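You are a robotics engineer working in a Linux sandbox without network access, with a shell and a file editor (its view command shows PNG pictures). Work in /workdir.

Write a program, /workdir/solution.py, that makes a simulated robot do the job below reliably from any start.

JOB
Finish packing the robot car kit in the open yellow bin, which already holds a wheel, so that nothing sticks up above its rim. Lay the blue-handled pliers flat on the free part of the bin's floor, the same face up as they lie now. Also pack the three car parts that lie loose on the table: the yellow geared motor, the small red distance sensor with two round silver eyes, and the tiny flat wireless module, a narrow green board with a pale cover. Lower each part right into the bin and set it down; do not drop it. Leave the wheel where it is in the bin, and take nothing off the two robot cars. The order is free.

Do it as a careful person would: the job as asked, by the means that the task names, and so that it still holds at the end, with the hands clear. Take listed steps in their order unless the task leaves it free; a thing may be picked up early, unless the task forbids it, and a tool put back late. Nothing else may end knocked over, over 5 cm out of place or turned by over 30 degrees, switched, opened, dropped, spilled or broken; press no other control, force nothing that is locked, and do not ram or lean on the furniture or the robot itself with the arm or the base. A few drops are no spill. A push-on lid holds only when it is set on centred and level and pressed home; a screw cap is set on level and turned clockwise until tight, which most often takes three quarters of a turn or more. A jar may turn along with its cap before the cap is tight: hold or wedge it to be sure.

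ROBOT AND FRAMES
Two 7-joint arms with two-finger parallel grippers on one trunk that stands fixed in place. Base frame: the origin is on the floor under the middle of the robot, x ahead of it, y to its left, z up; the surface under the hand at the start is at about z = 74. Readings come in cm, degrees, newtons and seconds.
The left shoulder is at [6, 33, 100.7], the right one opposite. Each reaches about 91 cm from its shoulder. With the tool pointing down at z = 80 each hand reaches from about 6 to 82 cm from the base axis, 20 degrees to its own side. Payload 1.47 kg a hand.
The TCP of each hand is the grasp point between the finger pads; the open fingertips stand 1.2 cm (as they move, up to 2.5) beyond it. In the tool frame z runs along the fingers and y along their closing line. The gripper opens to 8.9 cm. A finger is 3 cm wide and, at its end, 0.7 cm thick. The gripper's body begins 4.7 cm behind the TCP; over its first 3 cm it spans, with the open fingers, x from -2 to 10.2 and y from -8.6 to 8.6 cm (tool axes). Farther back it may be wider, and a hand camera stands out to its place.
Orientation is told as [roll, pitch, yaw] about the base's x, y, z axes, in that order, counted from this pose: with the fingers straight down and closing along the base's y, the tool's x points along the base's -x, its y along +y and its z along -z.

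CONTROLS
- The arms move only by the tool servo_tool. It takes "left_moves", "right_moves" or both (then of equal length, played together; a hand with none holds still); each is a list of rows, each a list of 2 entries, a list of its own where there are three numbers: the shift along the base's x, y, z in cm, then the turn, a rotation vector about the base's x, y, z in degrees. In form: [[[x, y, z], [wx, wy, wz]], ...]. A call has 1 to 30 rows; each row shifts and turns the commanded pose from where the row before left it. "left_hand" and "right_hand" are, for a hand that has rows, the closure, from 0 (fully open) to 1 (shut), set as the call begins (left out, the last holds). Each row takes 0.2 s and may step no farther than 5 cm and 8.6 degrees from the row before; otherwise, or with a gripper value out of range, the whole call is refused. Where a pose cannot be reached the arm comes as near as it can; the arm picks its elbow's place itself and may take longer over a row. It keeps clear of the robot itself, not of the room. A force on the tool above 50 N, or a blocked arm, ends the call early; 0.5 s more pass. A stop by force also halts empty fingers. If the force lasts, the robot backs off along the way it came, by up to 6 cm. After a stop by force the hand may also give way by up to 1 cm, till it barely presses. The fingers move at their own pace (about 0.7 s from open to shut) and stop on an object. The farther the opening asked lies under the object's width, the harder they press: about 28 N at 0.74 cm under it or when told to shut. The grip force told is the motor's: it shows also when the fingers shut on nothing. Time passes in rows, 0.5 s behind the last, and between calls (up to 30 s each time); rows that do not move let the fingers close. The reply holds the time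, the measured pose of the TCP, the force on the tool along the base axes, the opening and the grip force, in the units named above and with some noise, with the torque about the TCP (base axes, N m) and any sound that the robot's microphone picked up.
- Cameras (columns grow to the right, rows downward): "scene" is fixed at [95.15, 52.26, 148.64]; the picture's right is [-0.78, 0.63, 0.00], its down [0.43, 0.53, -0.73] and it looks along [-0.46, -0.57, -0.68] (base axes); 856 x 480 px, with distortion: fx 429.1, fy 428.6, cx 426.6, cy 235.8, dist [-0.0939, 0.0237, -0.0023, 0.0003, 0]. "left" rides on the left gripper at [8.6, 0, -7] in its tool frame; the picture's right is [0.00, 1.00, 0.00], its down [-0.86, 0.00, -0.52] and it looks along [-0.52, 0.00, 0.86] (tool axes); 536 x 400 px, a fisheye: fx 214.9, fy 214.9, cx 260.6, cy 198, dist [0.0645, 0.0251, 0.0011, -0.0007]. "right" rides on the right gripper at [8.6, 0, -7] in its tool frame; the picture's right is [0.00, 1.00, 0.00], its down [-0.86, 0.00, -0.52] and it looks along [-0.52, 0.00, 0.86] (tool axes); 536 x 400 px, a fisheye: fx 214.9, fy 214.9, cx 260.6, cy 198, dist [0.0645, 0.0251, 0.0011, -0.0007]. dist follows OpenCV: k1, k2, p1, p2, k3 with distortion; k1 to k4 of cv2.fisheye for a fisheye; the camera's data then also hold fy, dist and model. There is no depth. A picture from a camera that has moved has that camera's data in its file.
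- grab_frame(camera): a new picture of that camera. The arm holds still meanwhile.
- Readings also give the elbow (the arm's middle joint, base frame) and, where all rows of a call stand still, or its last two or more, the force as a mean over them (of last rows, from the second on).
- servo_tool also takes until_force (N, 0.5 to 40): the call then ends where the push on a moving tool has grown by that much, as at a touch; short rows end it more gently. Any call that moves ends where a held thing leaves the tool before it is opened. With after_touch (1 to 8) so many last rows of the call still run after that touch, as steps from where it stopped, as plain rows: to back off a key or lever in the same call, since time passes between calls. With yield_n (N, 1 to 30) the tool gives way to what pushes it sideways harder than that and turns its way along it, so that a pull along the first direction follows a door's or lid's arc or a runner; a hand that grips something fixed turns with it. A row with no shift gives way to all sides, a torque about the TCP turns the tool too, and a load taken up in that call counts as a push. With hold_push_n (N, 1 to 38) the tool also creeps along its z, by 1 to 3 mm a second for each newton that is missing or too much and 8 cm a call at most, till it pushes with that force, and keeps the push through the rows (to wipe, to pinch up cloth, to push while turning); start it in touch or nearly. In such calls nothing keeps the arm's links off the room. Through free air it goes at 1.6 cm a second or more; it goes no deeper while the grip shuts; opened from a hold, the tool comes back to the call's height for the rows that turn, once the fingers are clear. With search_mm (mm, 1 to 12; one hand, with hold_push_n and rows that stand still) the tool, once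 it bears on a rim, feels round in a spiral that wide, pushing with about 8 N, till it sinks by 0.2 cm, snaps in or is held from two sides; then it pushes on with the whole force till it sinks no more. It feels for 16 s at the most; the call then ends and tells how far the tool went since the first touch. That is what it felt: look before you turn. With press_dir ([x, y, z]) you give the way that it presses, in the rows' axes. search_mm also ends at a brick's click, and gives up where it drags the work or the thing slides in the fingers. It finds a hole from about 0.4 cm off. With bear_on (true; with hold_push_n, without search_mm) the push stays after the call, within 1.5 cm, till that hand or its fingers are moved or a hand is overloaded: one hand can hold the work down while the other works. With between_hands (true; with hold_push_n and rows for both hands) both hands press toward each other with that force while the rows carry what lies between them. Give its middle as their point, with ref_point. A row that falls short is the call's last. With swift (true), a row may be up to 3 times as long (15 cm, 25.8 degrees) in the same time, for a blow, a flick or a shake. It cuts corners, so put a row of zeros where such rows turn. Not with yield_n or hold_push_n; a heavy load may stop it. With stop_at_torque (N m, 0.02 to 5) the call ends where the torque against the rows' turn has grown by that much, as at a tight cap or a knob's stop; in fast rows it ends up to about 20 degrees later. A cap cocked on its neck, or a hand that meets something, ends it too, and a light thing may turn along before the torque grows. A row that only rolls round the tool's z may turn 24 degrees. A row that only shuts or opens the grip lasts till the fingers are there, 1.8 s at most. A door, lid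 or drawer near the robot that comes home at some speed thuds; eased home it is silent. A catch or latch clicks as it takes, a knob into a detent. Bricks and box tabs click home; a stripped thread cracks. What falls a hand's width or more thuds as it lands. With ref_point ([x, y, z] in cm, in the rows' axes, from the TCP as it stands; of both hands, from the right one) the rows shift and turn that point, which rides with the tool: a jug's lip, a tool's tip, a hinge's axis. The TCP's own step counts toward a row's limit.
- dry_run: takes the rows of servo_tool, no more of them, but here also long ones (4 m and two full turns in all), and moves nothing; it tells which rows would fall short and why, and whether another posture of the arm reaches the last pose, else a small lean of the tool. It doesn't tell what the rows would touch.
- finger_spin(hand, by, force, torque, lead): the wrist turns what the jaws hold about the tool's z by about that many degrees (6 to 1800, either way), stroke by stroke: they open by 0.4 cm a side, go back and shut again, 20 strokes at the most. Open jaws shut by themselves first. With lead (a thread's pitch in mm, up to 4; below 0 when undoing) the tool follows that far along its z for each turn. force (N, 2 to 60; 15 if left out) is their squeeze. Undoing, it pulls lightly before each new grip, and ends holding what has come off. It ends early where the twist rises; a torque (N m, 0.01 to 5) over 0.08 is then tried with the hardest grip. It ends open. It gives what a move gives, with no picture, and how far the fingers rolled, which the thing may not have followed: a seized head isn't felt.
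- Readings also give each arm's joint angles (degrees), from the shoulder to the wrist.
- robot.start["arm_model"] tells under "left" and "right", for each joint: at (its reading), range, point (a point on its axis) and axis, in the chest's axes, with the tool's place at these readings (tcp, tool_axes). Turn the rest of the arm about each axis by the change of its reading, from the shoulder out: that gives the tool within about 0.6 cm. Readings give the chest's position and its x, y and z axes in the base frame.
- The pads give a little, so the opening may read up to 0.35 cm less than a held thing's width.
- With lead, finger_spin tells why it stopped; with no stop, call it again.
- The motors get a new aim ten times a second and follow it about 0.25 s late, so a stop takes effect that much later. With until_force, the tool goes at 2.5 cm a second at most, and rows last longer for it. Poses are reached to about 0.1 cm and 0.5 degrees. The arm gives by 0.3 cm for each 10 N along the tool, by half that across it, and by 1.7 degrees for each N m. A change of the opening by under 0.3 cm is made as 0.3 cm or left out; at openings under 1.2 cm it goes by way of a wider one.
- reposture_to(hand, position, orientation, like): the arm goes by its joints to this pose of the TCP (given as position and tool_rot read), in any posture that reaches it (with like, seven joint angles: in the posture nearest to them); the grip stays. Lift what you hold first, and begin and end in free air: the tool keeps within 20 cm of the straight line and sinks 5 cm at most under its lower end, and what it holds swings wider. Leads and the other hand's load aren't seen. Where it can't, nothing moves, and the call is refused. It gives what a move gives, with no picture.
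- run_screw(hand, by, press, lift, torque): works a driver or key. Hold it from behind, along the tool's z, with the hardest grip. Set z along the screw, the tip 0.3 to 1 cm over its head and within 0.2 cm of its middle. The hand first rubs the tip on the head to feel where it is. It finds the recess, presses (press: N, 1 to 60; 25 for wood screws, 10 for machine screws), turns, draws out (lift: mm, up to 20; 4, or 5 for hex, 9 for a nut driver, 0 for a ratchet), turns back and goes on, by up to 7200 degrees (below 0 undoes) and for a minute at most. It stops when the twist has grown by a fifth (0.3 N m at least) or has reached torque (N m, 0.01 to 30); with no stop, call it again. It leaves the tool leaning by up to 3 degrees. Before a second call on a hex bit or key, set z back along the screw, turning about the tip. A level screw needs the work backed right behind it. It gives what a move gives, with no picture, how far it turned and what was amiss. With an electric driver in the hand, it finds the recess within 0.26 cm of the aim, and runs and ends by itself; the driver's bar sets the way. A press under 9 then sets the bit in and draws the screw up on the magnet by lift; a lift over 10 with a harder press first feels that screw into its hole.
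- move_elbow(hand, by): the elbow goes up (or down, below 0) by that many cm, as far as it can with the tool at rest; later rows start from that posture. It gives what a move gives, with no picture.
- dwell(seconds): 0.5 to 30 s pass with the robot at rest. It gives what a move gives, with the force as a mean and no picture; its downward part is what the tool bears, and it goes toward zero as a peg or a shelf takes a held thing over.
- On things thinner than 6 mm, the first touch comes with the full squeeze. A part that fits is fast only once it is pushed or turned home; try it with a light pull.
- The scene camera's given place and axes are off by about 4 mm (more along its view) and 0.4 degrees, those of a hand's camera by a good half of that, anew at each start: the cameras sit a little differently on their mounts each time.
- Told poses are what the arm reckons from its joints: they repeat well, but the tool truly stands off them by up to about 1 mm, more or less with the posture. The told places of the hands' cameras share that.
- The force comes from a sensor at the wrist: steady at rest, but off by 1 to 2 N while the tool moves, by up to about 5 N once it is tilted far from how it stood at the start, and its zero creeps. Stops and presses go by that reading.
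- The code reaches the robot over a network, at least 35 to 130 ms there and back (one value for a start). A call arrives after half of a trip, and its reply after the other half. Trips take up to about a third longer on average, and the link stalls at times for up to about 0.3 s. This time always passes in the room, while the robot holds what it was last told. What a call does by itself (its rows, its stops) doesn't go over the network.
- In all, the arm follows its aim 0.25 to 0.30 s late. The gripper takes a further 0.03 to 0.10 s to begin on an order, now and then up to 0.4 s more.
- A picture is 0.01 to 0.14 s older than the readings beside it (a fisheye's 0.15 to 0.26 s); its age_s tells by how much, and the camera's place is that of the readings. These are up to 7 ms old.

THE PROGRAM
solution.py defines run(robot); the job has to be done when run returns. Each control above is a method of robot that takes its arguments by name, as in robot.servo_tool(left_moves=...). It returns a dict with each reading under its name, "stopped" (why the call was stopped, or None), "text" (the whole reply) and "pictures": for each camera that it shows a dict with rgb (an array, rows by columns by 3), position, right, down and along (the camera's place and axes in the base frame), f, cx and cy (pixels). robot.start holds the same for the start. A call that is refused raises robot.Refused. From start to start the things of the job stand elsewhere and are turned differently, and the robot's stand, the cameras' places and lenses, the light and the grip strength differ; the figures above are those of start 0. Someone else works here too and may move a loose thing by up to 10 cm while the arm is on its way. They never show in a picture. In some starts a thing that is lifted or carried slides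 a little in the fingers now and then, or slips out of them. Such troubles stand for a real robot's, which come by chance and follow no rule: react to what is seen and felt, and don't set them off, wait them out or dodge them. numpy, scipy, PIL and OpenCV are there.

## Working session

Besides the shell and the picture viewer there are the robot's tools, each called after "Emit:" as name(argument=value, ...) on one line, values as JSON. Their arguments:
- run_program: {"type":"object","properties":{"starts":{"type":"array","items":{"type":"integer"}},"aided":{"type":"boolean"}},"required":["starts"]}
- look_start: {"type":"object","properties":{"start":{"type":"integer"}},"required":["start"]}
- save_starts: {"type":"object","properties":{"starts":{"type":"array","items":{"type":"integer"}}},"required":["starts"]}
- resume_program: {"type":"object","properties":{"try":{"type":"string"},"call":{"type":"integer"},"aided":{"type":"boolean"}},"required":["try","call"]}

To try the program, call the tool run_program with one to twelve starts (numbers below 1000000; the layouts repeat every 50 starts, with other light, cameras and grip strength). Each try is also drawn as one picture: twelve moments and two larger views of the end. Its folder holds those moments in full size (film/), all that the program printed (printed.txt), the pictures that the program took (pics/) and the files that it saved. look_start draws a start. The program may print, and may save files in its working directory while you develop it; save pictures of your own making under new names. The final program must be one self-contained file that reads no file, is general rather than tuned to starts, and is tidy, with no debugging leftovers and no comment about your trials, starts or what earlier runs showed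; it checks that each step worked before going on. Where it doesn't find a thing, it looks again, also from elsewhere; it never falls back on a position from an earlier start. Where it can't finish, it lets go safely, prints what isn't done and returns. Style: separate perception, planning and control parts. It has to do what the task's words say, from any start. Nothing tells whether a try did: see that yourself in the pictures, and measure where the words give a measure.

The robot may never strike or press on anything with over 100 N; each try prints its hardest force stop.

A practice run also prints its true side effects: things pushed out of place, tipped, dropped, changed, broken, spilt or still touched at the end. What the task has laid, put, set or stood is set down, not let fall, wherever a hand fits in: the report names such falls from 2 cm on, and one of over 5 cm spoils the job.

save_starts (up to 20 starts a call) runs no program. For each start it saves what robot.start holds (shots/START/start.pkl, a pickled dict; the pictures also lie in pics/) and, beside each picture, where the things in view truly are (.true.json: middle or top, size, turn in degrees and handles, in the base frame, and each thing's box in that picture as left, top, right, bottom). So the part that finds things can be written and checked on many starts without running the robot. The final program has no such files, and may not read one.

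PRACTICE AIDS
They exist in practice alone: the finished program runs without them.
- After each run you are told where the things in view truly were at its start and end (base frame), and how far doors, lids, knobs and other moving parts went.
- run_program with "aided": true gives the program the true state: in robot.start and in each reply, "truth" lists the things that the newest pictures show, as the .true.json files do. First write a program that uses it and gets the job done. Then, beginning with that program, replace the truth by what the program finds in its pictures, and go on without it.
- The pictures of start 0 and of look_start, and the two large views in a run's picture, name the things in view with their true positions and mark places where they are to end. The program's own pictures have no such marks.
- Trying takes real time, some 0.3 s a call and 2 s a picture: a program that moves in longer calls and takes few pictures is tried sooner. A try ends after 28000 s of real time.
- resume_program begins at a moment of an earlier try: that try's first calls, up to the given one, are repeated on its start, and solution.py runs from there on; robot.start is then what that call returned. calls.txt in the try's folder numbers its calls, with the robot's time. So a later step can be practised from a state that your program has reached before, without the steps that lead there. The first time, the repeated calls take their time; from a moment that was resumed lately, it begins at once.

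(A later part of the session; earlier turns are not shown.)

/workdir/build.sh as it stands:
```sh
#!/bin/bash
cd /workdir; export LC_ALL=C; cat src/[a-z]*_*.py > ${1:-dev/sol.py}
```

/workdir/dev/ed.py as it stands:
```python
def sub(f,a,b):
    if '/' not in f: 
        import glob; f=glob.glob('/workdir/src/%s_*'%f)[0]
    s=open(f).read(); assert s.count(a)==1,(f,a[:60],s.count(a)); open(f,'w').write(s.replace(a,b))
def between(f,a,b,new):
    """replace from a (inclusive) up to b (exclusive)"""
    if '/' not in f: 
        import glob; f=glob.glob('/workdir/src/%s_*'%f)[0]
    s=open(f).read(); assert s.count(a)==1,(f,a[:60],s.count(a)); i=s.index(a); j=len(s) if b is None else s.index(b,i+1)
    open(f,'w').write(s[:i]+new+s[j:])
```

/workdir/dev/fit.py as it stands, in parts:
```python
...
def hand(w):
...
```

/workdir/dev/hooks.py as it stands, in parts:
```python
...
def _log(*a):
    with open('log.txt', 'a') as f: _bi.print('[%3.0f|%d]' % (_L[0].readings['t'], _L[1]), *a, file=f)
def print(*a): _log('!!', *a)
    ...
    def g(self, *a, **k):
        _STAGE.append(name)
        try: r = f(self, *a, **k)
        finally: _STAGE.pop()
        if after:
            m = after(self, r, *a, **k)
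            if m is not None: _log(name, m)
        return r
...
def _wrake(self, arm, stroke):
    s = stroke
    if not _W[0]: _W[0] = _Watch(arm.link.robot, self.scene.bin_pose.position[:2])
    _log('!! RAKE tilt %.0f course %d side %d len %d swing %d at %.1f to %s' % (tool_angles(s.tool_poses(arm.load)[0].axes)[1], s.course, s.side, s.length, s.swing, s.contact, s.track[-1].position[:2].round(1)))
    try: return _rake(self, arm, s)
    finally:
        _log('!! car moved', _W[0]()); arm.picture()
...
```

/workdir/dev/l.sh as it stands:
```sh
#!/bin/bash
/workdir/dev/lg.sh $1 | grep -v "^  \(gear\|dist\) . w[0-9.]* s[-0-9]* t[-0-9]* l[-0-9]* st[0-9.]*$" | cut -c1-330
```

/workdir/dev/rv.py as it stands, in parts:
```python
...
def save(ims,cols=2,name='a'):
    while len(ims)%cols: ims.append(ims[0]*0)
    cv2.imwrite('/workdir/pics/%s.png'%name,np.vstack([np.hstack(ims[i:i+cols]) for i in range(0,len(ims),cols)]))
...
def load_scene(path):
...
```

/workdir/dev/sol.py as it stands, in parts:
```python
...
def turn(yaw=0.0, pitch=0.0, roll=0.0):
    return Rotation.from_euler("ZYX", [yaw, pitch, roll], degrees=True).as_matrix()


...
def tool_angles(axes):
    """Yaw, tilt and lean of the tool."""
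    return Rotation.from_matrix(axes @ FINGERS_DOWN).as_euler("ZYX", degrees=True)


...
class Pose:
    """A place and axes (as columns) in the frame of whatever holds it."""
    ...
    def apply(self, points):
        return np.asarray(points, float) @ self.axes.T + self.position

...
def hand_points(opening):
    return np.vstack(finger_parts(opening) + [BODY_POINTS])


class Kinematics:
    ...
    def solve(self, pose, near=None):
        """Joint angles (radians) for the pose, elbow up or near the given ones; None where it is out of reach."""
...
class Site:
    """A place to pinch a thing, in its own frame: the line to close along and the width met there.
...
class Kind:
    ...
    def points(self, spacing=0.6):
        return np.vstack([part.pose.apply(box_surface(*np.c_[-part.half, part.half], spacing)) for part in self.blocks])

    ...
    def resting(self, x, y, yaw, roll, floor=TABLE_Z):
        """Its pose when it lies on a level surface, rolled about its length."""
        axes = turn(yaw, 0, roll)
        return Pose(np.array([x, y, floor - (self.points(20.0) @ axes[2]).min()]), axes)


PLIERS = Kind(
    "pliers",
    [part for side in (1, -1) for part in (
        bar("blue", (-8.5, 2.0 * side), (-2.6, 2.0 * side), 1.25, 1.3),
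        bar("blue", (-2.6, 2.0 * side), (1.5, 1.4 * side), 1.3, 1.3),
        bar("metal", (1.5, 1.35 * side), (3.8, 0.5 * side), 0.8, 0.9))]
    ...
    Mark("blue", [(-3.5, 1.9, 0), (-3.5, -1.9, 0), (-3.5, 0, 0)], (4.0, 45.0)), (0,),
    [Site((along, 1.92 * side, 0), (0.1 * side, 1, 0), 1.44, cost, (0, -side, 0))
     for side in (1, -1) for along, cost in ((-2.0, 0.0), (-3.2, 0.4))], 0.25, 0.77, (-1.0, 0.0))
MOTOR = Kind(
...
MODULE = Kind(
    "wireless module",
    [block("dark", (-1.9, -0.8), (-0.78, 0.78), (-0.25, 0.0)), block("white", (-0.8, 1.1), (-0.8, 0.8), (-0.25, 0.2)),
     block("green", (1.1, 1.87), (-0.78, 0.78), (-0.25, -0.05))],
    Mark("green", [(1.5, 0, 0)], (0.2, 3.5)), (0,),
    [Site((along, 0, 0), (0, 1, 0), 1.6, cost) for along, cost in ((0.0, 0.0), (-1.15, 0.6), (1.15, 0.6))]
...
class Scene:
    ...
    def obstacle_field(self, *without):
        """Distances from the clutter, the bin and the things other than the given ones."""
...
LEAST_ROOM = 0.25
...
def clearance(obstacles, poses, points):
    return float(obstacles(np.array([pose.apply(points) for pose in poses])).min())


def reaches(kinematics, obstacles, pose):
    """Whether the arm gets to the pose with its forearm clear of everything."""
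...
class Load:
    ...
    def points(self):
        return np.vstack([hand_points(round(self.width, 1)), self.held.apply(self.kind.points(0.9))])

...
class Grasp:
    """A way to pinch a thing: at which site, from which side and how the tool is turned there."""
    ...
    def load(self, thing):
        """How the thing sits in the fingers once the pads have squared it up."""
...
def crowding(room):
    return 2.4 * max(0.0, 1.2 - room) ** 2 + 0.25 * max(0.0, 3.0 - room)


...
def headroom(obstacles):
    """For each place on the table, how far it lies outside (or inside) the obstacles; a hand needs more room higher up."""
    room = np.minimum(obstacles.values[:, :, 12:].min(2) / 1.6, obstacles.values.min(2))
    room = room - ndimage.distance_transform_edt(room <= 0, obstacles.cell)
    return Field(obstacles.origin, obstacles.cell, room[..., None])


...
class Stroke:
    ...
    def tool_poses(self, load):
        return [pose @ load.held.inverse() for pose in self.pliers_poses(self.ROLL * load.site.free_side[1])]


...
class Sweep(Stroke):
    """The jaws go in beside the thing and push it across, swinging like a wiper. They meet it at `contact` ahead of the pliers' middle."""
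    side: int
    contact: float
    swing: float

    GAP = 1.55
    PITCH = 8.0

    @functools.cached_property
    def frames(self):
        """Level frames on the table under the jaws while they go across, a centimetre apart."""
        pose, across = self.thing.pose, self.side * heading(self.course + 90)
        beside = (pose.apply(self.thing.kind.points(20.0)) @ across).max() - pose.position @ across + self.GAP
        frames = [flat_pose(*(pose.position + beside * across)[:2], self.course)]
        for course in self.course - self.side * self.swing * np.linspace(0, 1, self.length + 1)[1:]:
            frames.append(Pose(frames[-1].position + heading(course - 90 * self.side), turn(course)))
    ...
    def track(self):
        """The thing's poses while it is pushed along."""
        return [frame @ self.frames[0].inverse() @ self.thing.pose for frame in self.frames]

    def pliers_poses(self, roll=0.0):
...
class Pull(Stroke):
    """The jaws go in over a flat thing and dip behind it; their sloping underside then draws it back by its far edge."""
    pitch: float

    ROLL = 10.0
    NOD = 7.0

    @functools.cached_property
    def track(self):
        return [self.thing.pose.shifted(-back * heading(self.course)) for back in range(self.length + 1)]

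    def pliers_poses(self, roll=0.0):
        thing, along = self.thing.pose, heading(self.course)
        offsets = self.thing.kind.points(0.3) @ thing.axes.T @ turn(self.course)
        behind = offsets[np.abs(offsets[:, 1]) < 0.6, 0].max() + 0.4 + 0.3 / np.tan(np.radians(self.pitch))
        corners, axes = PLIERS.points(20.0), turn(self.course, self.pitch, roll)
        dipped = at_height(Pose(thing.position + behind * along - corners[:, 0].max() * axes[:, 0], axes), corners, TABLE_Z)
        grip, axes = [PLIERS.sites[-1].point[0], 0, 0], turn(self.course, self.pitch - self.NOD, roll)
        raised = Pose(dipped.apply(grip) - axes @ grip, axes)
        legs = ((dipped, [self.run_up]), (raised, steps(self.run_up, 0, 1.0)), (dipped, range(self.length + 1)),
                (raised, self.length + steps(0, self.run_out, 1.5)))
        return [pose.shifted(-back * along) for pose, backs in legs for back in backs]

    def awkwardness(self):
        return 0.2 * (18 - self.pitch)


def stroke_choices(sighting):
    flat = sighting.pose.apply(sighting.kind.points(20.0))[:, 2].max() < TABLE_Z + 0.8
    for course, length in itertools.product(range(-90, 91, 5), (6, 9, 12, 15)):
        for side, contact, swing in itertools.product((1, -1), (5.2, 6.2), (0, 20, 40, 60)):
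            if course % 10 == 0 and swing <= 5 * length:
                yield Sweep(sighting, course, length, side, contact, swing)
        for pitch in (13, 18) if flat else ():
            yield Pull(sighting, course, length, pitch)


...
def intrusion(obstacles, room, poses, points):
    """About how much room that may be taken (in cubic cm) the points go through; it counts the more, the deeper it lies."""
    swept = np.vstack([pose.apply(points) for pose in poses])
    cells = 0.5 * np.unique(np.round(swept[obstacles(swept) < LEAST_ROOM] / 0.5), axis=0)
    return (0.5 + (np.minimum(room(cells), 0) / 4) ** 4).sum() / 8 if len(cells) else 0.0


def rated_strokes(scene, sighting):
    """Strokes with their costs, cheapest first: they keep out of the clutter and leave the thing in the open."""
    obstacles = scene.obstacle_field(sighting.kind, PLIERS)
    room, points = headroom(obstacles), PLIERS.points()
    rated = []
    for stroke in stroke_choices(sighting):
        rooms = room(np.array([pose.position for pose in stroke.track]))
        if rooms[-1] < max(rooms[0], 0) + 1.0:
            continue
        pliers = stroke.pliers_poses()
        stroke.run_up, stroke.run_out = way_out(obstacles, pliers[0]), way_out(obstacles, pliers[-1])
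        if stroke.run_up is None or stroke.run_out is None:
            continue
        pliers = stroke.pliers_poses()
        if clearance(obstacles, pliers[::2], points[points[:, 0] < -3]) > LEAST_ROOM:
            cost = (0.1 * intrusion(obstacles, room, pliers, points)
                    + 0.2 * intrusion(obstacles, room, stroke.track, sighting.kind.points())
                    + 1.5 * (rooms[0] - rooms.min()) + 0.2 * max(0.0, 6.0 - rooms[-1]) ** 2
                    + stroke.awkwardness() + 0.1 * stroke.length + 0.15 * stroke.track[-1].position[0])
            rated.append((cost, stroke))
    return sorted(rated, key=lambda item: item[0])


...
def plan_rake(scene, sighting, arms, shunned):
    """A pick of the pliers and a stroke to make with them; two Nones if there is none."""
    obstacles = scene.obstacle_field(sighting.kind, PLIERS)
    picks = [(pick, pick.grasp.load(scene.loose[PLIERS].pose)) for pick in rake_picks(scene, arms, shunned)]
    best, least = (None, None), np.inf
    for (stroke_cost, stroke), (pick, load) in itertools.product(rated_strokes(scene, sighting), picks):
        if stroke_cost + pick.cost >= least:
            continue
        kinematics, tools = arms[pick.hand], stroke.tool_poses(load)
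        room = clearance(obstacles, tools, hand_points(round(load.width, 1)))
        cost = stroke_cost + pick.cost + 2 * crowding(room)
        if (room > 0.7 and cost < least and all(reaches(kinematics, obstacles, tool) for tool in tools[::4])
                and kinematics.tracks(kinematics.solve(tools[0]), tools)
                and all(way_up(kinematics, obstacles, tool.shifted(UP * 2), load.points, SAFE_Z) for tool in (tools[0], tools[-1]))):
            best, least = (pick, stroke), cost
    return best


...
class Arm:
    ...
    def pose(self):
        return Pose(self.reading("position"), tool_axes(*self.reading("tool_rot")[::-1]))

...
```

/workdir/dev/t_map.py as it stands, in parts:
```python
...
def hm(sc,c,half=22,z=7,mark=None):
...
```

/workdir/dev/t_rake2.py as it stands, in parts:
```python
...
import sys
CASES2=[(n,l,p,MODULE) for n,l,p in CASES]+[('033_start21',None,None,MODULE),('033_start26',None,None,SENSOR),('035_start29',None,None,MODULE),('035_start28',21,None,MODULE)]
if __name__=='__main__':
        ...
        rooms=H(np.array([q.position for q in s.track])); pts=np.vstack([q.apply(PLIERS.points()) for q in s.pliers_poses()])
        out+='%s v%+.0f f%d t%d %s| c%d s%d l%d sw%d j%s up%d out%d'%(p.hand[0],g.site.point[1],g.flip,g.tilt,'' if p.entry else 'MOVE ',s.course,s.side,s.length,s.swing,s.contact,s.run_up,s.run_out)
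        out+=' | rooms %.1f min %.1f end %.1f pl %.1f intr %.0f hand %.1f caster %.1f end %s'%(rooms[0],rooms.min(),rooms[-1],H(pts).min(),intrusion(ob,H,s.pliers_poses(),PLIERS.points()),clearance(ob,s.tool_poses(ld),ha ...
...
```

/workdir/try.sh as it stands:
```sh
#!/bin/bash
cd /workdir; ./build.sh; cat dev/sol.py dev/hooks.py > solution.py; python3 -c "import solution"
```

```bash
cd /workdir; cd dev; cat > t37.py <<'E'
from rv import *
from t_map import hm
sc,K,tools,joints,loads=load_scene('037_start37/scene144.gz')
m=sc.loose[MODULE]; ob=sc.obstacle_field(MODULE,PLIERS); H=headroom(ob); P=PLIERS.points(); th=sc.loose[PLIERS].pose
L={}
for side in (1,-1):
  site=Site((-5.6,2.0*side,0),(0,1,0),1.4,0,(0,-side,0))
  for t in (20,30,40,48,55):
    L[side,t]=[l for l in (Grasp(PLIERS,site,f,0,t,0,.55).load(th) for f in (1,-1)) if l.held.axes[0,0]>0][0]
for pitch in (10,14,18):
  for c in range(-35,-4,5):
    s=Pull(m,c,9,pitch); s.run_up,s.run_out=9,6; pl=s.pliers_poses()
    out='p%d c%d handles %.2f intr %.0f |'%(pitch,c,clearance(ob,pl,P[P[:,0]<-5]),intrusion(ob,H,pl,P))
    for (side,t),l in L.items():
        if side>0:
            T=s.tool_poses(l); out+=' t%d %.1f/%.0f%s'%(t,clearance(ob,T,hand_points(1.4)),intrusion(ob,H,T,hand_points(1.4)),''.join(h[0] for h in K if reaches(K[h],ob,T[11]))+'*'*(K['left'].solve(T[11]) is not None))
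    print(out)
s=Pull(m,-20,9,14); l=L[1,48]
save(hm(sc,m.pose.position-[8,-3,0],18,mark=s.tool_poses(l)[2].apply(l.points)),4)
E
python t37.py | cut -c1-400
```

```text
p10 c-35 handles 0.00 intr 195 | t20 0.0/124* t30 0.0/120* t40 0.0/104l* t48 0.0/100l* t55 0.0/93l*
p10 c-30 handles 0.00 intr 193 | t20 0.0/89* t30 0.0/80* t40 0.0/67l* t48 0.0/54l* t55 0.0/42l*
p10 c-25 handles 0.11 intr 218 | t20 0.0/57* t30 0.0/41* t40 0.0/28l* t48 0.0/21l* t55 0.0/14l*
p10 c-20 handles 0.64 intr 231 | t20 0.0/29* t30 0.0/13* t40 0.0/6l* t48 0.0/2l* t55 0.0/1l*
p10 c-15 handles 0.31 intr 243 | t20 0.0/16* t30 0.0/5l* t40 0.0/1l* t48 0.0/1l* t55 0.2/0l*
p10 c-10 handles 0.02 intr 257 | t20 0.0/14* t30 0.0/5l* t40 0.0/2l* t48 0.0/0lr* t55 0.0/0lr*
p10 c-5 handles 0.00 intr 263 | t20 0.0/17* t30 0.0/7l* t40 0.0/2l* t48 0.0/1lr* t55 0.0/1lr*
p14 c-35 handles 0.00 intr 161 | t20 0.0/100 t30 0.0/91* t40 0.0/85* t48 0.0/73l* t55 0.0/68l*
p14 c-30 handles 0.13 intr 160 | t20 0.0/67 t30 0.0/59* t40 0.0/44l* t48 0.0/34l* t55 0.0/29l*
p14 c-25 handles 0.74 intr 190 | t20 0.0/47* t30 0.0/30* t40 0.0/17l* t48 0.0/10l* t55 0.0/7l*
p14 c-20 handles 0.75 intr 204 | t20 0.0/24* t30 0.0/10* t40 0.0/2l* t48 0.0/1l* t55 0.0/0l*
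p14 c-15 handles 0.08 intr 221 | t20 0.0/17* t30 0.0/5l* t40 0.0/1l* t48 0.0/0l* t55 0.1/0l*
p14 c-10 handles 0.00 intr 230 | t20 0.0/17* t30 0.0/5l* t40 0.0/2l* t48 0.0/1l* t55 0.0/1r
p14 c-5 handles 0.00 intr 253 | t20 0.0/18* t30 0.0/7l* t40 0.0/3l* t48 0.0/2lr* t55 0.0/1lr*
p18 c-35 handles 0.01 intr 146 | t20 0.0/78 t30 0.0/69* t40 0.0/69* t48 0.0/57l* t55 0.0/52l*
p18 c-30 handles 0.66 intr 149 | t20 0.0/54 t30 0.0/45* t40 0.0/36l* t48 0.0/23l* t55 0.0/18l*
p18 c-25 handles 0.57 intr 182 | t20 0.0/40 t30 0.0/26* t40 0.0/14l* t48 0.0/7l* t55 0.0/3l*
p18 c-20 handles 0.36 intr 198 | t20 0.0/24 t30 0.0/12* t40 0.0/3l* t48 0.0/1l* t55 0.0/1l*
p18 c-15 handles 0.04 intr 219 | t20 0.0/21 t30 0.0/9* t40 0.0/3l* t48 0.0/1l* t55 0.0/1l*
p18 c-10 handles 0.00 intr 230 | t20 0.0/22 t30 0.0/9l* t40 0.0/4l* t48 0.0/2l* t55 0.0/2lr*
p18 c-5 handles 0.00 intr 258 | t20 0.0/22* t30 0.0/10l* t40 0.0/5l* t48 0.0/3lr* t55 0.0/3lr*
```

View /workdir/pics/a.png

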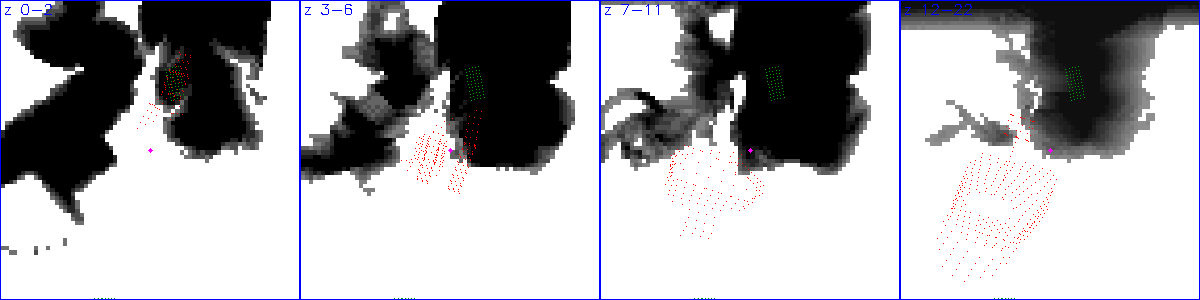

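```bash
cd /workdir/dev; python - <<'E'
from ed import *
sub('bb','''    [Site((along, 1.92 * side, 0), (0.1 * side, 1, 0), 1.44, cost, (0, -side, 0))
     for side in (1, -1) for along, cost in ((-2.0, 0.0), (-3.2, 0.4))], 0.25, 0.77, (-1.0, 0.0))''','''    [Site((along, out * side, 0), (splay * side, 1, 0), 1.44, cost, (0, -side, 0)) for side in (1, -1)
     for along, out, splay, cost in ((-2.0, 1.92, 0.1, 0.0), (-3.2, 1.92, 0.1, 0.4), (-5.5, 2.0, 0.0, 2.5))],
    0.25, 0.77, (-1.0, 0.0))''')
sub('g','''        grip, axes = [PLIERS.sites[-1].point[0], 0, 0], turn(self.course, self.pitch - self.NOD, roll)
        raised = Pose(dipped.apply(grip) - axes @ grip, axes)
''','''        raised = dipped @ Pose(self.GRIP, turn(0, -self.NOD)) @ Pose(-self.GRIP, np.eye(3))
''')
sub('g','''    NOD = 7.0
''','''    NOD = 6.0
    GRIP = np.array([-4.5, 0.0, 0.0])
''')
sub('g','''    for course, length in itertools.product(range(-90, 91, 5), (6, 9, 12, 15)):
        for side, contact, swing in itertools.product((1, -1), (5.2, 6.2), (0, 20, 40, 60)):
            if course % 10 == 0 and swing <= 5 * length:
                yield Sweep(sighting, course, length, side, contact, swing)
        for pitch in (13, 18) if flat else ():
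            yield Pull(sighting, course, length, pitch)
''','''    for course, length, side, contact, swing in itertools.product(range(-90, 91, 10), (6, 9, 12, 15), (1, -1), (5.2, 6.2), (0, 20, 40, 60)):
        if swing <= 5 * length:
            yield Sweep(sighting, course, length, side, contact, swing)
    for course, length, pitch in itertools.product(range(-90, 91, 5), (9, 12, 15, 18), (13, 18) if flat else ()):
        yield Pull(sighting, course, length, pitch)
''')
sub('g','''        if clearance(obstacles, pliers[::2], points[points[:, 0] < -3]) > LEAST_ROOM:''','''        if clearance(obstacles, pliers[::2], points[points[:, 0] < stroke.CLEAR_BEHIND]) > LEAST_ROOM:''')
sub('g','''    GAP = 1.55
''','''    GAP = 1.55
    CLEAR_BEHIND = -3.0
''')
sub('g','''    NOD = 6.0
''','''    NOD = 6.0
    CLEAR_BEHIND = -5.0
''')
sub('g','''    best, least = (None, None), np.inf
    for (stroke_cost''','''    best, least, depths = (None, None), np.inf, headroom(obstacles)
    for (stroke_cost''')
sub('g','''        room = clearance(obstacles, tools, hand_points(round(load.width, 1)))
        cost = stroke_cost + pick.cost + 2 * crowding(room)
        if (room > 0.7 and cost < least and''','''        hand = hand_points(round(load.width, 1))
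        room = clearance(obstacles, tools, hand)
        cost = stroke_cost + pick.cost + 2 * crowding(room) + 15 * (room < 0.7)
        graze = intrusion(obstacles, depths, tools, hand) if room < LEAST_ROOM and cost < least else 0.0
        cost += graze
        if (graze < 5 and cost < least and''')
E
cd ..; ./build.sh; cd dev; python - <<'E'
from ed import *
f='/workdir/dev/t_rake2.py'
sub(f,"('035_start28',21,None,MODULE)]","('035_start28',21,None,MODULE),('037_start37',38,{MODULE:MODULE.resting(84.96,3.72,10,0)},MODULE)]")
sub(f,"""'%s v%+.0f f%d t%d %s| c%d s%d l%d sw%d j%s up%d out%d'%(p.hand[0],g.site.point[1],g.flip,g.tilt,'' if p.entry else 'MOVE ',s.course,s.side,s.length,s.swing,s.contact,s.run_up,s.run_out)""","""'%s u%.0f v%+.0f f%d t%d %s| %s %s'%(p.hand[0],*g.site.point[:2],g.flip,g.tilt,'' if p.entry else 'MOVE ',type(s).__name__,[v for k,v in vars(s).items() if isinstance(v,(int,float))])""")
E
(python t_rake2.py 0 > /tmp/r0 2>&1 & python t_rake2.py 1 > /tmp/r1 2>&1; wait); cat /tmp/r0 /tmp/r1
```

```text
start1 [48.7 -0.8] l u-3 v-2 f1 t20 | Pull [0, 18, 18, 11, 6] | rooms -2.2 min -2.2 end 7.5 pl -3.6 intr 24 hand 1.3 caster 4.9 end [30.7 -0.8] 7s
start15 [50.4 -3. ] l u-3 v+2 f-1 t-20 | Pull [15, 15, 18, 7, 6] | rooms -1.4 min -1.4 end 5.5 pl -2.1 intr 7 hand 1.3 caster 7.2 end [35.9 -6.9] 8s
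start115 [50.3 -3. ] l u-3 v+2 f-1 t-20 | Pull [15, 15, 18, 7, 6] | rooms -1.3 min -1.3 end 5.4 pl -2.2 intr 7 hand 1.3 caster 7.3 end [35.9 -6.9] 7s
start7 [44.7  3.4] l u-3 v+2 f1 t20 | Pull [60, 18, 18, 8, 6] | rooms -2.5 min -2.5 end 4.9 pl -4.0 intr 16 hand 1.3 caster 2.3 end [ 35.7 -12.2] 7s
start26 [37.  -0.3] l u-3 v+2 f1 t30 | Sweep [10, 9, -1, 5.2, 40, 8, 6] | rooms 2.1 min 2.0 end 5.1 pl -0.3 intr 0 hand 3.6 caster 10.4 end [30.2  6. ] 15s
start28 [50.  -1.3] l u-3 v+2 f-1 t-20 MOVE | Pull [20, 15, 18, 9, 6] | rooms -2.5 min -2.5 end 5.6 pl -3.3 intr 19 hand 1.0 caster 5.5 end [35.9 -6.5] 14s
start51 [48.5 -0.6] l u-3 v-2 f1 t20 | Pull [0, 18, 18, 11, 6] | rooms -2.3 min -2.3 end 7.6 pl -3.8 intr 27 hand 1.6 caster 4.7 end [30.5 -0.6] 8s
start65 [50.4 -3. ] l u-3 v+2 f-1 t-20 | Pull [15, 15, 18, 7, 6] | rooms -1.4 min -1.4 end 5.4 pl -2.1 intr 7 hand 1.3 caster 7.2 end [35.9 -6.9] 8s
start101 [48.6 -0.6] l u-3 v-2 f1 t20 | Pull [0, 18, 18, 11, 6] | rooms -2.3 min -2.3 end 7.5 pl -3.8 intr 26 hand 1.4 caster 4.8 end [30.6 -0.6] 7s
start21 [50.8 -4.7] l u-3 v-2 f1 t30 | Pull [-20, 18, 18, 13, 6] | rooms 0.9 min 0.6 end 5.5 pl -1.5 intr 8 hand 1.4 caster 6.3 end [33.9  1.5] 9s
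start29 [47.5 -9.1] l u-3 v-2 f-1 t-30 | Pull [-40, 15, 18, 6, 6] | rooms 0.3 min 0.3 end 4.2 pl -3.1 intr 0 hand 3.1 caster 9.4 end [36.   0.5] 13s
start37 [54.1  8.7] r u-6 v-2 f-1 t-30 MOVE | Pull [-25, 18, 13, 19, 6] | rooms -4.2 min -4.2 end 3.4 pl -7.7 intr 142 hand 0.0 caster 3.1 end [37.8 16.3] 12s
```

```bash
cd /workdir/dev; python - <<'E'
from ed import *
f='/workdir/dev/hooks.py'
sub(f,"""    _log('!! RAKE tilt %.0f course %d side %d len %d swing %d at %.1f to %s' % (tool_angles(s.tool_poses(arm.load)[0].axes)[1], s.course, s.side, s.length, s.swing, s.contact, s.track[-1].position[:2].round(1)))""","""    _log('!! RAKE %s u%.0f tilt %.0f %s %s from %s to %s' % (arm.name[0], arm.load.site.point[0], tool_angles(s.tool_poses(arm.load)[0].axes)[1], type(s).__name__, [v for v in vars(s).values() if isinstance(v, (int, float))], s.track[0].position[:2].round(1), s.track[-1].position[:2].round(1)))""")
E
cd ..; ./try.sh
```

```text
(no output)
```

Emit:
run_program(starts=[87,137,201,215,207,128], aided=true)

```text
start 87: the program ran to its end; ended at 629 s after 318 calls; force stops 0; side effects: none; picture: runs/044_start87/film.png
truly, at the start (base frame, cm): pliers middle [55.9, 9.6, 74.8], turned -85.0 degrees; parts bin top [31.0, -5.0, 74.4], turned 0.0 degrees; wireless module middle [84.8, 4.0, 74.3], turned 28.0 degrees; parts bin middle [31.0, -5.0, 80.2], turned 0.0 degrees; geared motor middle [45.8, -22.5, 75.1], turned -58.0 degrees; distance sensor middle [64.9, -23.4, 74.9], turned 157.0 degrees; spare wheel middle [34.4, 0.5, 75.6], turned -90.0 degrees; marker pen middle [48.0, 11.0, 74.9], turned -70.0 degrees; empty tape core middle [48.5, -30.5, 74.9], turned -90.0 degrees; cross screwdriver middle [47.5, 28.0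, 75.5], turned -78.0 degrees; tester plunger middle [52.5, -37.3, 75.9], slid to -0.0 (shut 0.0, open 0.8); insulating tape middle [54.0, -24.0, 74.9], turned -90.0 degrees; battery tester middle [52.5, -41.5, 75.3], turned -90.0 degrees
truly, at the end (base frame, cm): pliers middle [27.2, -6.7, 75.2], turned -86.0 degrees; parts bin top [31.0, -5.0, 74.4], turned 0.0 degrees; wireless module middle [34.9, -13.2, 74.7], turned -17.0 degrees; parts bin middle [31.0, -5.0, 80.2], turned 0.0 degrees; geared motor middle [34.1, -5.7, 75.5], turned 80.0 degrees; distance sensor middle [32.7, -12.0, 75.5], turned 60.0 degrees; kitchen scale tare button middle [27.4, 53.5, 75.9], slid to -0.0 (shut 0.0, open 0.2); kitchen scale middle [36.0, 59.0, 74.9], turned -90.0 degrees; rechargeable battery middle [50.5, -54.6, 75.1], turned 0.0 degrees; tester plunger middle [52.5, -37.3, 75.9], slid to -0.0 (shut 0.0, open 0.8); cross screwdriver middle [47.5, 28.0, 75.5], turned -78.0 degrees; alkaline battery middle [53.0, 45.5, 75.1], turned -12.0 degrees; battery tester middle [52.5, -41.5, 75.3], turned -90.0 degrees; grey recycling tray middle [52.5, 44.0, 75.1], turned -90.0 degrees; empty tape core middle [48.5, -30.5, 74.9], turned -90.0 degrees; rechargeable battery middle [51.1, -57.3, 75.1], turned 0.0 degrees
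truly, parts that move: tester plunger slides from 0 (shut) to 8 (open) mm: -0 at the start, -0 to -0 on the way, -0 at the end; kitchen scale tare button slides from 0 (shut) to 2 (open) mm: -0 at the start, -0 to -0 on the way, -0 at the end; test wheel turns from 0 (shut) to 360 (open) degrees: -0 at the start, -0 to -0 on the way, -0 at the end; upload button slides from 0 (shut) to 1 (open) mm: -0 at the start, -0 to -0 on the way, -0 at the end; caster wheel turns from 0 (shut) to 360 (open) degrees: 2.8 at the start, 2.8 to 41.2 on the way, 41.2 at the end; drive wheel turns from 0 (shut) to 360 (open) degrees: -0 at the start, -0 to -0 on the way, -0 at the end

start 137: the program ran to its end; ended at 711 s after 361 calls; force stops 0; side effects: none; picture: runs/044_start137/film.png
truly, at the start (base frame, cm): pliers middle [55.9, 9.6, 74.8], turned -85.0 degrees; parts bin top [31.0, -5.0, 74.4], turned 0.0 degrees; wireless module middle [84.8, 4.0, 74.3], turned 28.0 degrees; parts bin middle [31.0, -5.0, 80.2], turned 0.0 degrees; geared motor middle [45.8, -22.5, 75.1], turned -58.0 degrees; distance sensor middle [64.9, -23.4, 74.9], turned 157.0 degrees; spare wheel middle [34.4, 0.5, 75.6], turned -90.0 degrees; marker pen middle [48.0, 11.0, 74.9], turned -70.0 degrees; cross screwdriver middle [47.5, 28.0, 75.5], turned -78.0 degrees; empty tape core middle [48.5, -30.5, 74.9], turned -90.0 degrees; insulating tape middle [54.0, -24.0, 74.9], turned -90.0 degrees; tester plunger middle [52.5, -37.3, 75.9], slid to -0.0 (shut 0.0, open 0.8)
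truly, at the end (base frame, cm): pliers middle [29.0, -6.7, 75.2], turned 84.0 degrees; parts bin top [31.0, -5.0, 74.4], turned 0.0 degrees; wireless module middle [32.2, -13.2, 74.7], turned -63.0 degrees; parts bin middle [31.0, -5.0, 80.2], turned 0.0 degrees; geared motor middle [34.1, -5.5, 75.5], turned -90.0 degrees; distance sensor middle [34.7, -9.1, 75.3], turned -3.0 degrees; kitchen scale tare button middle [27.4, 53.5, 75.9], slid to -0.0 (shut 0.0, open 0.2); kitchen scale middle [36.0, 59.0, 74.9], turned -90.0 degrees; rechargeable battery middle [50.5, -54.6, 75.1], turned 0.0 degrees; tester plunger middle [52.5, -37.3, 75.9], slid to -0.0 (shut 0.0, open 0.8); cross screwdriver middle [47.5, 28.0, 75.5], turned -78.0 degrees; alkaline battery middle [53.0, 45.5, 75.1], turned -12.0 degrees; battery tester middle [52.5, -41.5, 75.3], turned -90.0 degrees; grey recycling tray middle [52.5, 44.0, 75.1], turned -90.0 degrees; empty tape core middle [48.5, -30.5, 74.9], turned -90.0 degrees; rechargeable battery middle [51.1, -57.3, 75.1], turned 0.0 degrees
truly, parts that move: tester plunger slides from 0 (shut) to 8 (open) mm: -0 at the start, -0 to -0 on the way, -0 at the end; kitchen scale tare button slides from 0 (shut) to 2 (open) mm: -0 at the start, -0 to -0 on the way, -0 at the end; test wheel turns from 0 (shut) to 360 (open) degrees: -0 at the start, -0 to -0 on the way, -0 at the end; upload button slides from 0 (shut) to 1 (open) mm: -0 at the start, -0 to -0 on the way, -0 at the end; drive wheel turns from 0 (shut) to 360 (open) degrees: -0 at the start, -0 to -0 on the way, -0 at the end; caster wheel turns from 0 (shut) to 360 (open) degrees: -17.8 at the start, -17.8 to -17.8 on the way, -17.8 at the end

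start 201: the program ran to its end; ended at 680 s after 330 calls; force stops 0; side effects: stand on the floor; stand was pushed out of place; car a was pushed out of place; picture: runs/044_start201/film.png
truly, at the start (base frame, cm): pliers middle [55.8, 16.2, 74.8], turned 180.0 degrees; parts bin top [31.0, 15.0, 74.4], turned 0.0 degrees; wireless module middle [79.6, 14.2, 74.3], turned 12.0 degrees; parts bin middle [31.0, 15.0, 80.2], turned 0.0 degrees; geared motor middle [37.5, -11.6, 75.1], turned 157.0 degrees; distance sensor middle [61.4, 0.4, 74.9], turned 161.0 degrees; spare wheel middle [34.4, 20.5, 75.6], turned -90.0 degrees
truly, at the end (base frame, cm): pliers middle [27.3, 13.2, 75.2], turned -85.0 degrees; parts bin top [31.0, 15.0, 74.4], turned 0.0 degrees; wireless module middle [32.9, 7.1, 74.7], turned 75.0 degrees; parts bin middle [31.0, 15.0, 80.2], turned 0.0 degrees; geared motor middle [34.1, 13.9, 75.5], turned -89.0 degrees; distance sensor middle [34.7, 10.7, 75.3], turned -4.0 degrees; sponge middle [38.5, -59.0, 75.6]; cross screwdriver middle [47.5, 48.0, 75.5], turned -78.0 degrees; alkaline battery middle [50.5, -45.4, 75.1], turned 0.0 degrees; rechargeable battery middle [50.5, -40.0, 75.1], turned 0.0 degrees; alkaline battery middle [51.1, -42.7, 75.1], turned 0.0 degrees; blue battery tray middle [50.5, -40.0, 75.1], turned -90.0 degrees; rechargeable battery middle [51.1, -37.3, 75.1], turned 0.0 degrees; spare wheel middle [34.4, 20.5, 75.6], turned -90.0 degrees; rechargeable battery middle [50.5, -34.6, 75.1], turned 0.0 degrees; marker pen middle [48.0, 31.0, 74.9], turned -70.0 degrees
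truly, parts that move: tester plunger slides from 0 (shut) to 8 (open) mm: -0 at the start, -0 to -0 on the way, -0 at the end; test wheel turns from 0 (shut) to 360 (open) degrees: -0 at the start, -0 to -0 on the way, -0 at the end; voltage dial turns from 0 (shut) to 270 (open) degrees: 0 at the start, 0 to 0 on the way, 0 at the end; supply switch turns from -12 (shut) to 12 (open) degrees: -12 at the start, -12 to -12 on the way, -12 at the end; station switch turns from -12 (shut) to 12 (open) degrees: -12 at the start, -12 to -12 on the way, -12 at the end; temperature dial turns from 0 (shut) to 270 (open) degrees: 0 at the start, 0 to 0 on the way, 0 at the end; caster wheel turns from 0 (shut) to 360 (open) degrees: 2.8 at the start, -112.4 to 145 on the way, 145 at the end; upload button slides from 0 (shut) to 1 (open) mm: -0 at the start, -0 to -0 on the way, -0 at the end

start 215: the program ran to its end; ended at 530 s after 233 calls; force stops 0; side effects: none; picture: runs/044_start215/film.png
truly, at the start (base frame, cm): pliers middle [52.2, 9.1, 74.8], turned -49.0 degrees; parts bin top [31.0, 15.0, 74.4], turned 0.0 degrees; wireless module middle [81.4, 11.9, 74.3], turned 153.0 degrees; parts bin middle [31.0, 15.0, 80.2], turned 0.0 degrees; geared motor middle [29.4, -20.4, 75.1], turned -42.0 degrees; distance sensor middle [62.3, -4.3, 74.9], turned 109.0 degrees; spare wheel middle [34.4, 20.5, 75.6], turned -90.0 degrees; marker pen middle [48.0, 31.0, 74.9], turned -70.0 degrees; empty tape core middle [48.5, -10.5, 74.9], turned -90.0 degrees; tester plunger middle [52.5, -17.3, 75.9], slid to -0.0 (shut 0.0, open 0.8); battery tester middle [52.5, -21.5, 75.3], turned -90.0 degrees; cross screwdriver middle [47.5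, 48.0, 75.5], turned -78.0 degrees; insulating tape middle [54.0, -4.0, 74.9], turned -90.0 degrees; rechargeable battery middle [50.5, -34.6, 75.1], turned 0.0 degrees
truly, at the end (base frame, cm): pliers middle [27.3, 13.3, 75.2], turned -86.0 degrees; parts bin top [31.0, 15.0, 74.4], turned 0.0 degrees; wireless module middle [34.6, 7.1, 74.7], turned 15.0 degrees; parts bin middle [31.0, 15.0, 80.2], turned 0.0 degrees; geared motor middle [34.3, 13.7, 75.5], turned 138.0 degrees; distance sensor middle [32.7, 7.2, 75.6], turned 58.0 degrees; sponge middle [38.5, -59.0, 75.6]; cross screwdriver middle [47.5, 48.0, 75.5], turned -78.0 degrees; alkaline battery middle [50.5, -45.4, 75.1], turned 0.0 degrees; rechargeable battery middle [50.5, -40.0, 75.1], turned 0.0 degrees; alkaline battery middle [51.1, -42.7, 75.1], turned 0.0 degrees; blue battery tray middle [50.5, -40.0, 75.1], turned -90.0 degrees; rechargeable battery middle [51.1, -37.3, 75.1], turned 0.0 degrees; spare wheel middle [34.4, 20.5, 75.6], turned -90.0 degrees; rechargeable battery middle [50.5, -34.6, 75.1], turned 0.0 degrees; marker pen middle [48.0, 31.0, 74.9], turned -70.0 degrees
truly, parts that move: tester plunger slides from 0 (shut) to 8 (open) mm: -0 at the start, -0 to -0 on the way, -0 at the end; test wheel turns from 0 (shut) to 360 (open) degrees: -0 at the start, -0 to -0 on the way, -0 at the end; voltage dial turns from 0 (shut) to 270 (open) degrees: 0 at the start, 0 to 0 on the way, 0 at the end; supply switch turns from -12 (shut) to 12 (open) degrees: -12 at the start, -12 to -12 on the way, -12 at the end; station switch turns from -12 (shut) to 12 (open) degrees: -12 at the start, -12 to -12 on the way, -12 at the end; temperature dial turns from 0 (shut) to 270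 (open) degrees: 0 at the start, 0 to 0 on the way, 0 at the end; run button slides from 0 (shut) to 2 (open) mm: -0 at the start, -0 to -0 on the way, -0 at the end; caster fork turns from 0 (shut) to 360 (open) degrees: -0.3 at the start, -1.3 to 0 on the way, 0 at the end

start 207: the program ran to its end; ended at 690 s after 341 calls; force stops 0; side effects: none; picture: runs/044_start207/film.png
truly, at the start (base frame, cm): pliers middle [54.6, 12.1, 74.8], turned -1.0 degrees; parts bin top [31.0, 15.0, 74.4], turned 0.0 degrees; wireless module middle [75.8, 18.4, 74.3], turned 10.0 degrees; parts bin middle [31.0, 15.0, 80.2], turned 0.0 degrees; geared motor middle [35.1, -17.1, 75.1], turned -50.0 degrees; distance sensor middle [61.5, -14.4, 74.9], turned -67.0 degrees; spare wheel middle [34.4, 20.5, 75.6], turned -90.0 degrees; empty tape core middle [48.5, -10.5, 74.9], turned -90.0 degrees; tester plunger middle [52.5, -17.3, 75.9], slid to -0.0 (shut 0.0, open 0.8); insulating tape middle [54.0, -4.0, 74.9], turned -90.0 degrees; battery tester middle [52.5, -21.5, 75.3], turned -90.0 degrees; marker pen middle [48.0, 31.0, 74.9], turned -70.0 degrees; jumper wire middle [77.1, -7.5, 86.1]
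truly, at the end (base frame, cm): pliers middle [28.9, 13.8, 75.2], turned 85.0 degrees; parts bin top [31.0, 15.0, 74.4], turned 0.0 degrees; wireless module middle [34.3, 7.2, 74.7], turned -166.0 degrees; parts bin middle [31.0, 15.0, 80.2], turned 0.0 degrees; geared motor middle [34.0, 13.9, 75.5], turned -90.0 degrees; distance sensor middle [33.6, 9.7, 75.3], turned -15.0 degrees; sponge middle [38.5, -59.0, 75.6]; cross screwdriver middle [47.5, 48.0, 75.5], turned -78.0 degrees; alkaline battery middle [50.5, -45.4, 75.1], turned 0.0 degrees; rechargeable battery middle [50.5, -40.0, 75.1], turned 0.0 degrees; alkaline battery middle [51.1, -42.7, 75.1], turned 0.0 degrees; blue battery tray middle [50.5, -40.0, 75.1], turned -90.0 degrees; rechargeable battery middle [51.1, -37.3, 75.1], turned 0.0 degrees; spare wheel middle [34.4, 20.5, 75.6], turned -90.0 degrees; rechargeable battery middle [50.5, -34.6, 75.1], turned 0.0 degrees; marker pen middle [48.0, 31.0, 74.9], turned -70.0 degrees
truly, parts that move: tester plunger slides from 0 (shut) to 8 (open) mm: -0 at the start, -0 to -0 on the way, -0 at the end; test wheel turns from 0 (shut) to 360 (open) degrees: -0 at the start, -0 to -0 on the way, -0 at the end; voltage dial turns from 0 (shut) to 270 (open) degrees: 0 at the start, 0 to 0 on the way, 0 at the end; supply switch turns from -12 (shut) to 12 (open) degrees: -12 at the start, -12 to -12 on the way, -12 at the end; station switch turns from -12 (shut) to 12 (open) degrees: -12 at the start, -12 to -12 on the way, -12 at the end; temperature dial turns from 0 (shut) to 270 (open) degrees: 0 at the start, 0 to 0 on the way, 0 at the end; upload button slides from 0 (shut) to 1 (open) mm: -0 at the start, -0 to -0 on the way, -0 at the end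; drive wheel turns from 0 (shut) to 360 (open) degrees: -0 at the start, -0 to -0 on the way, -0 at the end

start 128: the program ran to its end; ended at 657 s after 316 calls; force stops 0; side effects: none; picture: runs/044_start128/film.png
truly, at the start (base frame, cm): pliers middle [50.8, 11.9, 74.8], turned -20.0 degrees; parts bin top [31.0, 15.0, 74.4], turned 0.0 degrees; wireless module middle [81.0, 13.6, 74.3], turned -91.0 degrees; parts bin middle [31.0, 15.0, 80.2], turned 0.0 degrees; geared motor middle [28.2, -22.1, 75.1], turned 11.0 degrees; distance sensor middle [64.0, 11.7, 74.9], turned 145.0 degrees; spare wheel middle [34.4, 20.5, 75.6], turned -90.0 degrees; marker pen middle [48.0, 31.0, 74.9], turned -70.0 degrees; empty tape core middle [48.5, -10.5, 74.9], turned -90.0 degrees; tester plunger middle [52.5, -17.3, 75.9], slid to -0.0 (shut 0.0, open 0.8); cross screwdriver middle [47.5, 48.0, 75.5], turned -78.0 degrees
truly, at the end (base frame, cm): pliers middle [27.3, 13.6, 75.2], turned -86.0 degrees; parts bin middle [31.0, 15.0, 80.2], turned 0.0 degrees; geared motor middle [34.4, 14.3, 75.5], turned 79.0 degrees; sponge middle [38.5, -59.0, 75.6]; cross screwdriver middle [47.5, 48.0, 75.5], turned -78.0 degrees; alkaline battery middle [50.5, -45.4, 75.1], turned 0.0 degrees; rechargeable battery middle [50.5, -40.0, 75.1], turned 0.0 degrees; alkaline battery middle [51.1, -42.7, 75.1], turned 0.0 degrees; blue battery tray middle [50.5, -40.0, 75.1], turned -90.0 degrees; rechargeable battery middle [51.1, -37.3, 75.1], turned 0.0 degrees; marker pen middle [48.0, 31.0, 74.9], turned -70.0 degrees; rechargeable battery middle [50.5, -34.6, 75.1], turned 0.0 degrees
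truly, parts that move: tester plunger slides from 0 (shut) to 8 (open) mm: -0 at the start, -0 to -0 on the way, -0 at the end; test wheel turns from 0 (shut) to 360 (open) degrees: -0 at the start, -0 to -0 on the way, -0 at the end; voltage dial turns from 0 (shut) to 270 (open) degrees: 0 at the start, 0 to 0 on the way, 0 at the end; supply switch turns from -12 (shut) to 12 (open) degrees: -12 at the start, -12 to -12 on the way, -12 at the end; station switch turns from -12 (shut) to 12 (open) degrees: -12 at the start, -12 to -12 on the way, -12 at the end; temperature dial turns from 0 (shut) to 270 (open) degrees: 0 at the start, 0 to 0 on the way, 0 at the end; caster fork turns from 0 (shut) to 360 (open) degrees: -0.3 at the start, -2.2 to -0.3 on the way, -1.4 at the end; caster wheel turns from 0 (shut) to 360 (open) degrees: 2.8 at the start, -70.9 to 2.8 on the way, -70.9 at the end
```

```bash
cd /workdir; dev/l.sh 044
```

```text
== 044_start128 [657|316]
  dist l w1.6 s0 t10 l0 st0.32 c#23:0.83 low-0.15 ok:True
  plie l w1.44 s0 t10 l0 st0.08 c#26:0.92 low0.01 !! LAID READY 1 30 0 0.00 [56.8  12.83] search #38-40 0.91 [57.1  12.91] c#41:0.92 !! RAKE l u-3 tilt 3 Pull [-5, 18, 18, 12, 6] from [81.5 13.9] to [63.6 15.4] !! car moved 1.8/2.1 low0.29 search #44-46 0.74 [63.58 15.27]
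  wire l w1.6 s0 t-10 l0 st0.08 c#47:0.86 low-0.18 ok:True search #50-52 0.91 [54.17 11.24]
  plie l w1.44 s0 t10 l0 st0.08 c#53:0.91 low-0.05 ok:True
  gear l w1.83 s0 t0 l0 st0.00 <the hand has no room there in close_in @288>
  gear r w1.83 s0 t10 l10 st0.94 c#57:0.83 low0.03 ok:True !! Everything is packed.
== 044_start137 [711|361]
  dist r w1.6 s0 t-10 l0 st0.38 search #12-31 0.67 [85.15  3.71] c#39:0.93 !! RAKE l u-6 tilt 21 Pull [-20, 15, 18, 16, 6] from [85.1  3.7] to [71.1  8.8] HELD(#40 w 1.36 err [1.33 2.03 1.66] -26 tilt 27/21) !! car moved 1.1/0.9 HELD(#41 w 1.36 err [-0.31  2.06  0.65] -27 tilt 10/16) low0.51 search #42-44 0.85 [72.21  8.5 ]
  wire l w1.6 s0 t-20 l0 st1.32 c#51:0.72 low-0.04 ok:True search #54-56 0.76 [57.71 11.71]
  plie l w1.44 s0 t10 l0 st0.08 c#57:0.74 <stopped in row 14 (left hand): the force on the tool changed in pinch @248> search #58-60 0.76 [57.53 11.81]
  plie l w1.44 s0 t10 l0 st0.08 c#61:0.78 low0.25 ok:True
  gear r w1.83 s0 t0 l0 st0.46 c#64:0.79 <the fingers closed to 0.0 cm in pinch @297> search #65-67 0.77 [ 50.58 -13.68]
  gear r w1.83 s0 t10 l0 st0.19 c#68:0.79 low-0.01 ok:True
  dist r w1.6 s0 t-10 l0 st0.38 c#71:0.80 !! load corrected by [-1.04 -0.26  0.  ] 4.201690497625498 low-0.48 ok:True !! Everything is packed.
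== 044_start201 [680|330]
  dist r w1.6 s0 t10 l0 st0.35 search #12-33 0.69 [79.77 14.17]
  dist l w1.6 s0 t10 l0 st0.30 c#45:0.79 low-0.11 ok:True c#48:0.92 !! RAKE l u-3 tilt 3 Pull [-5, 18, 18, 11, 6] from [79.8 14.2] to [61.8 15.7] !! car moved 3.7/1.3 low0.32 search #51-53 0.83 [62.92 15.64]
  wire l w1.6 s0 t0 l0 st1.05 c#54:0.87 low-0.12 ok:True search #57-59 0.92 [53.71  9.57]
  plie l w1.44 s0 t10 l0 st0.08 c#60:0.93 low-0.08 ok:True
  gear r w1.83 s0 t0 l0 st0.00 c#63:0.77 low0.15 ok:True !! Everything is packed.
== 044_start207 [690|341]
  dist r w1.6 s0 t10 l0 st0.40 search #12-34 0.66 [76.07 18.38] c#47:0.89 !! RAKE l u-3 tilt 17 Pull [60, 18, 18, 8, 6] from [76.1 18.4] to [67.1  2.8] !! car moved 0.0/0.0 low0.24 search #50-52 0.77 [66.89  3.01]
  wire l w1.6 s0 t0 l0 st0.19 c#53:0.71 low-0.18 ok:True search #56-58 0.91 [61.43 20.23]
  plie l w1.44 s0 t10 l0 st0.08 c#59:0.92 low-0.06 ok:True
  gear r w1.83 s0 t0 l0 st0.00 c#62:0.82 low0.19 ok:True
  dist r w1.6 s0 t10 l0 st0.40 c#65:0.86 low-0.08 ok:True !! Everything is packed.
== 044_start215 [530|233]
  dist r w1.6 s0 t10 l0 st0.48 c#22:0.89 !! RAKE l u-3 tilt -3 Pull [15, 15, 18, 8, 6] from [81.6 12.2] to [67.1  8.3] !! car moved 0.0/0.0 low0.04 search #25-27 0.83 [68.39  8.09]
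  wire l w1.6 s0 t0 l0 st0.34 c#28:0.64 low-0.18 ok:True search #31-33 0.92 [52.31  9.5 ]
  plie l w1.44 s0 t10 l0 st0.08 c#34:0.93 low-0.07 ok:True
  gear r w1.83 s0 t20 l0 st0.32 c#37:0.89 low-0.01 ok:True
  dist r w1.6 s0 t0 l0 st0.33 c#40:0.76 low-0.19 ok:True !! Everything is packed.
== 044_start87 [629|318]
  dist r w1.6 s0 t-10 l0 st0.40 search #12-31 0.65 [85.14  4.09] c#39:0.93 !! RAKE l u-6 tilt 22 Pull [-20, 15, 18, 15, 6] from [85.1  4.1] to [71.   9.2] !! car moved 1.1/0.6 low0.04 search #42-44 0.81 [71.45  7.53]
  wire l w1.6 s-15 t30 l0 st2.45 c#51:0.87 low-0.04 ok:True search #54-56 0.89 [59.63 11.3 ]
  plie l w1.44 s0 t10 l0 st0.08 c#57:0.93 low-0.04 ok:True
  gear r w1.83 s0 t0 l0 st0.32 c#60:0.78 low-0.02 ok:True
  dist r w1.6 s0 t-10 l0 st0.40 c#63:0.83 low-0.12 ok:True !! Everything is packed.
```

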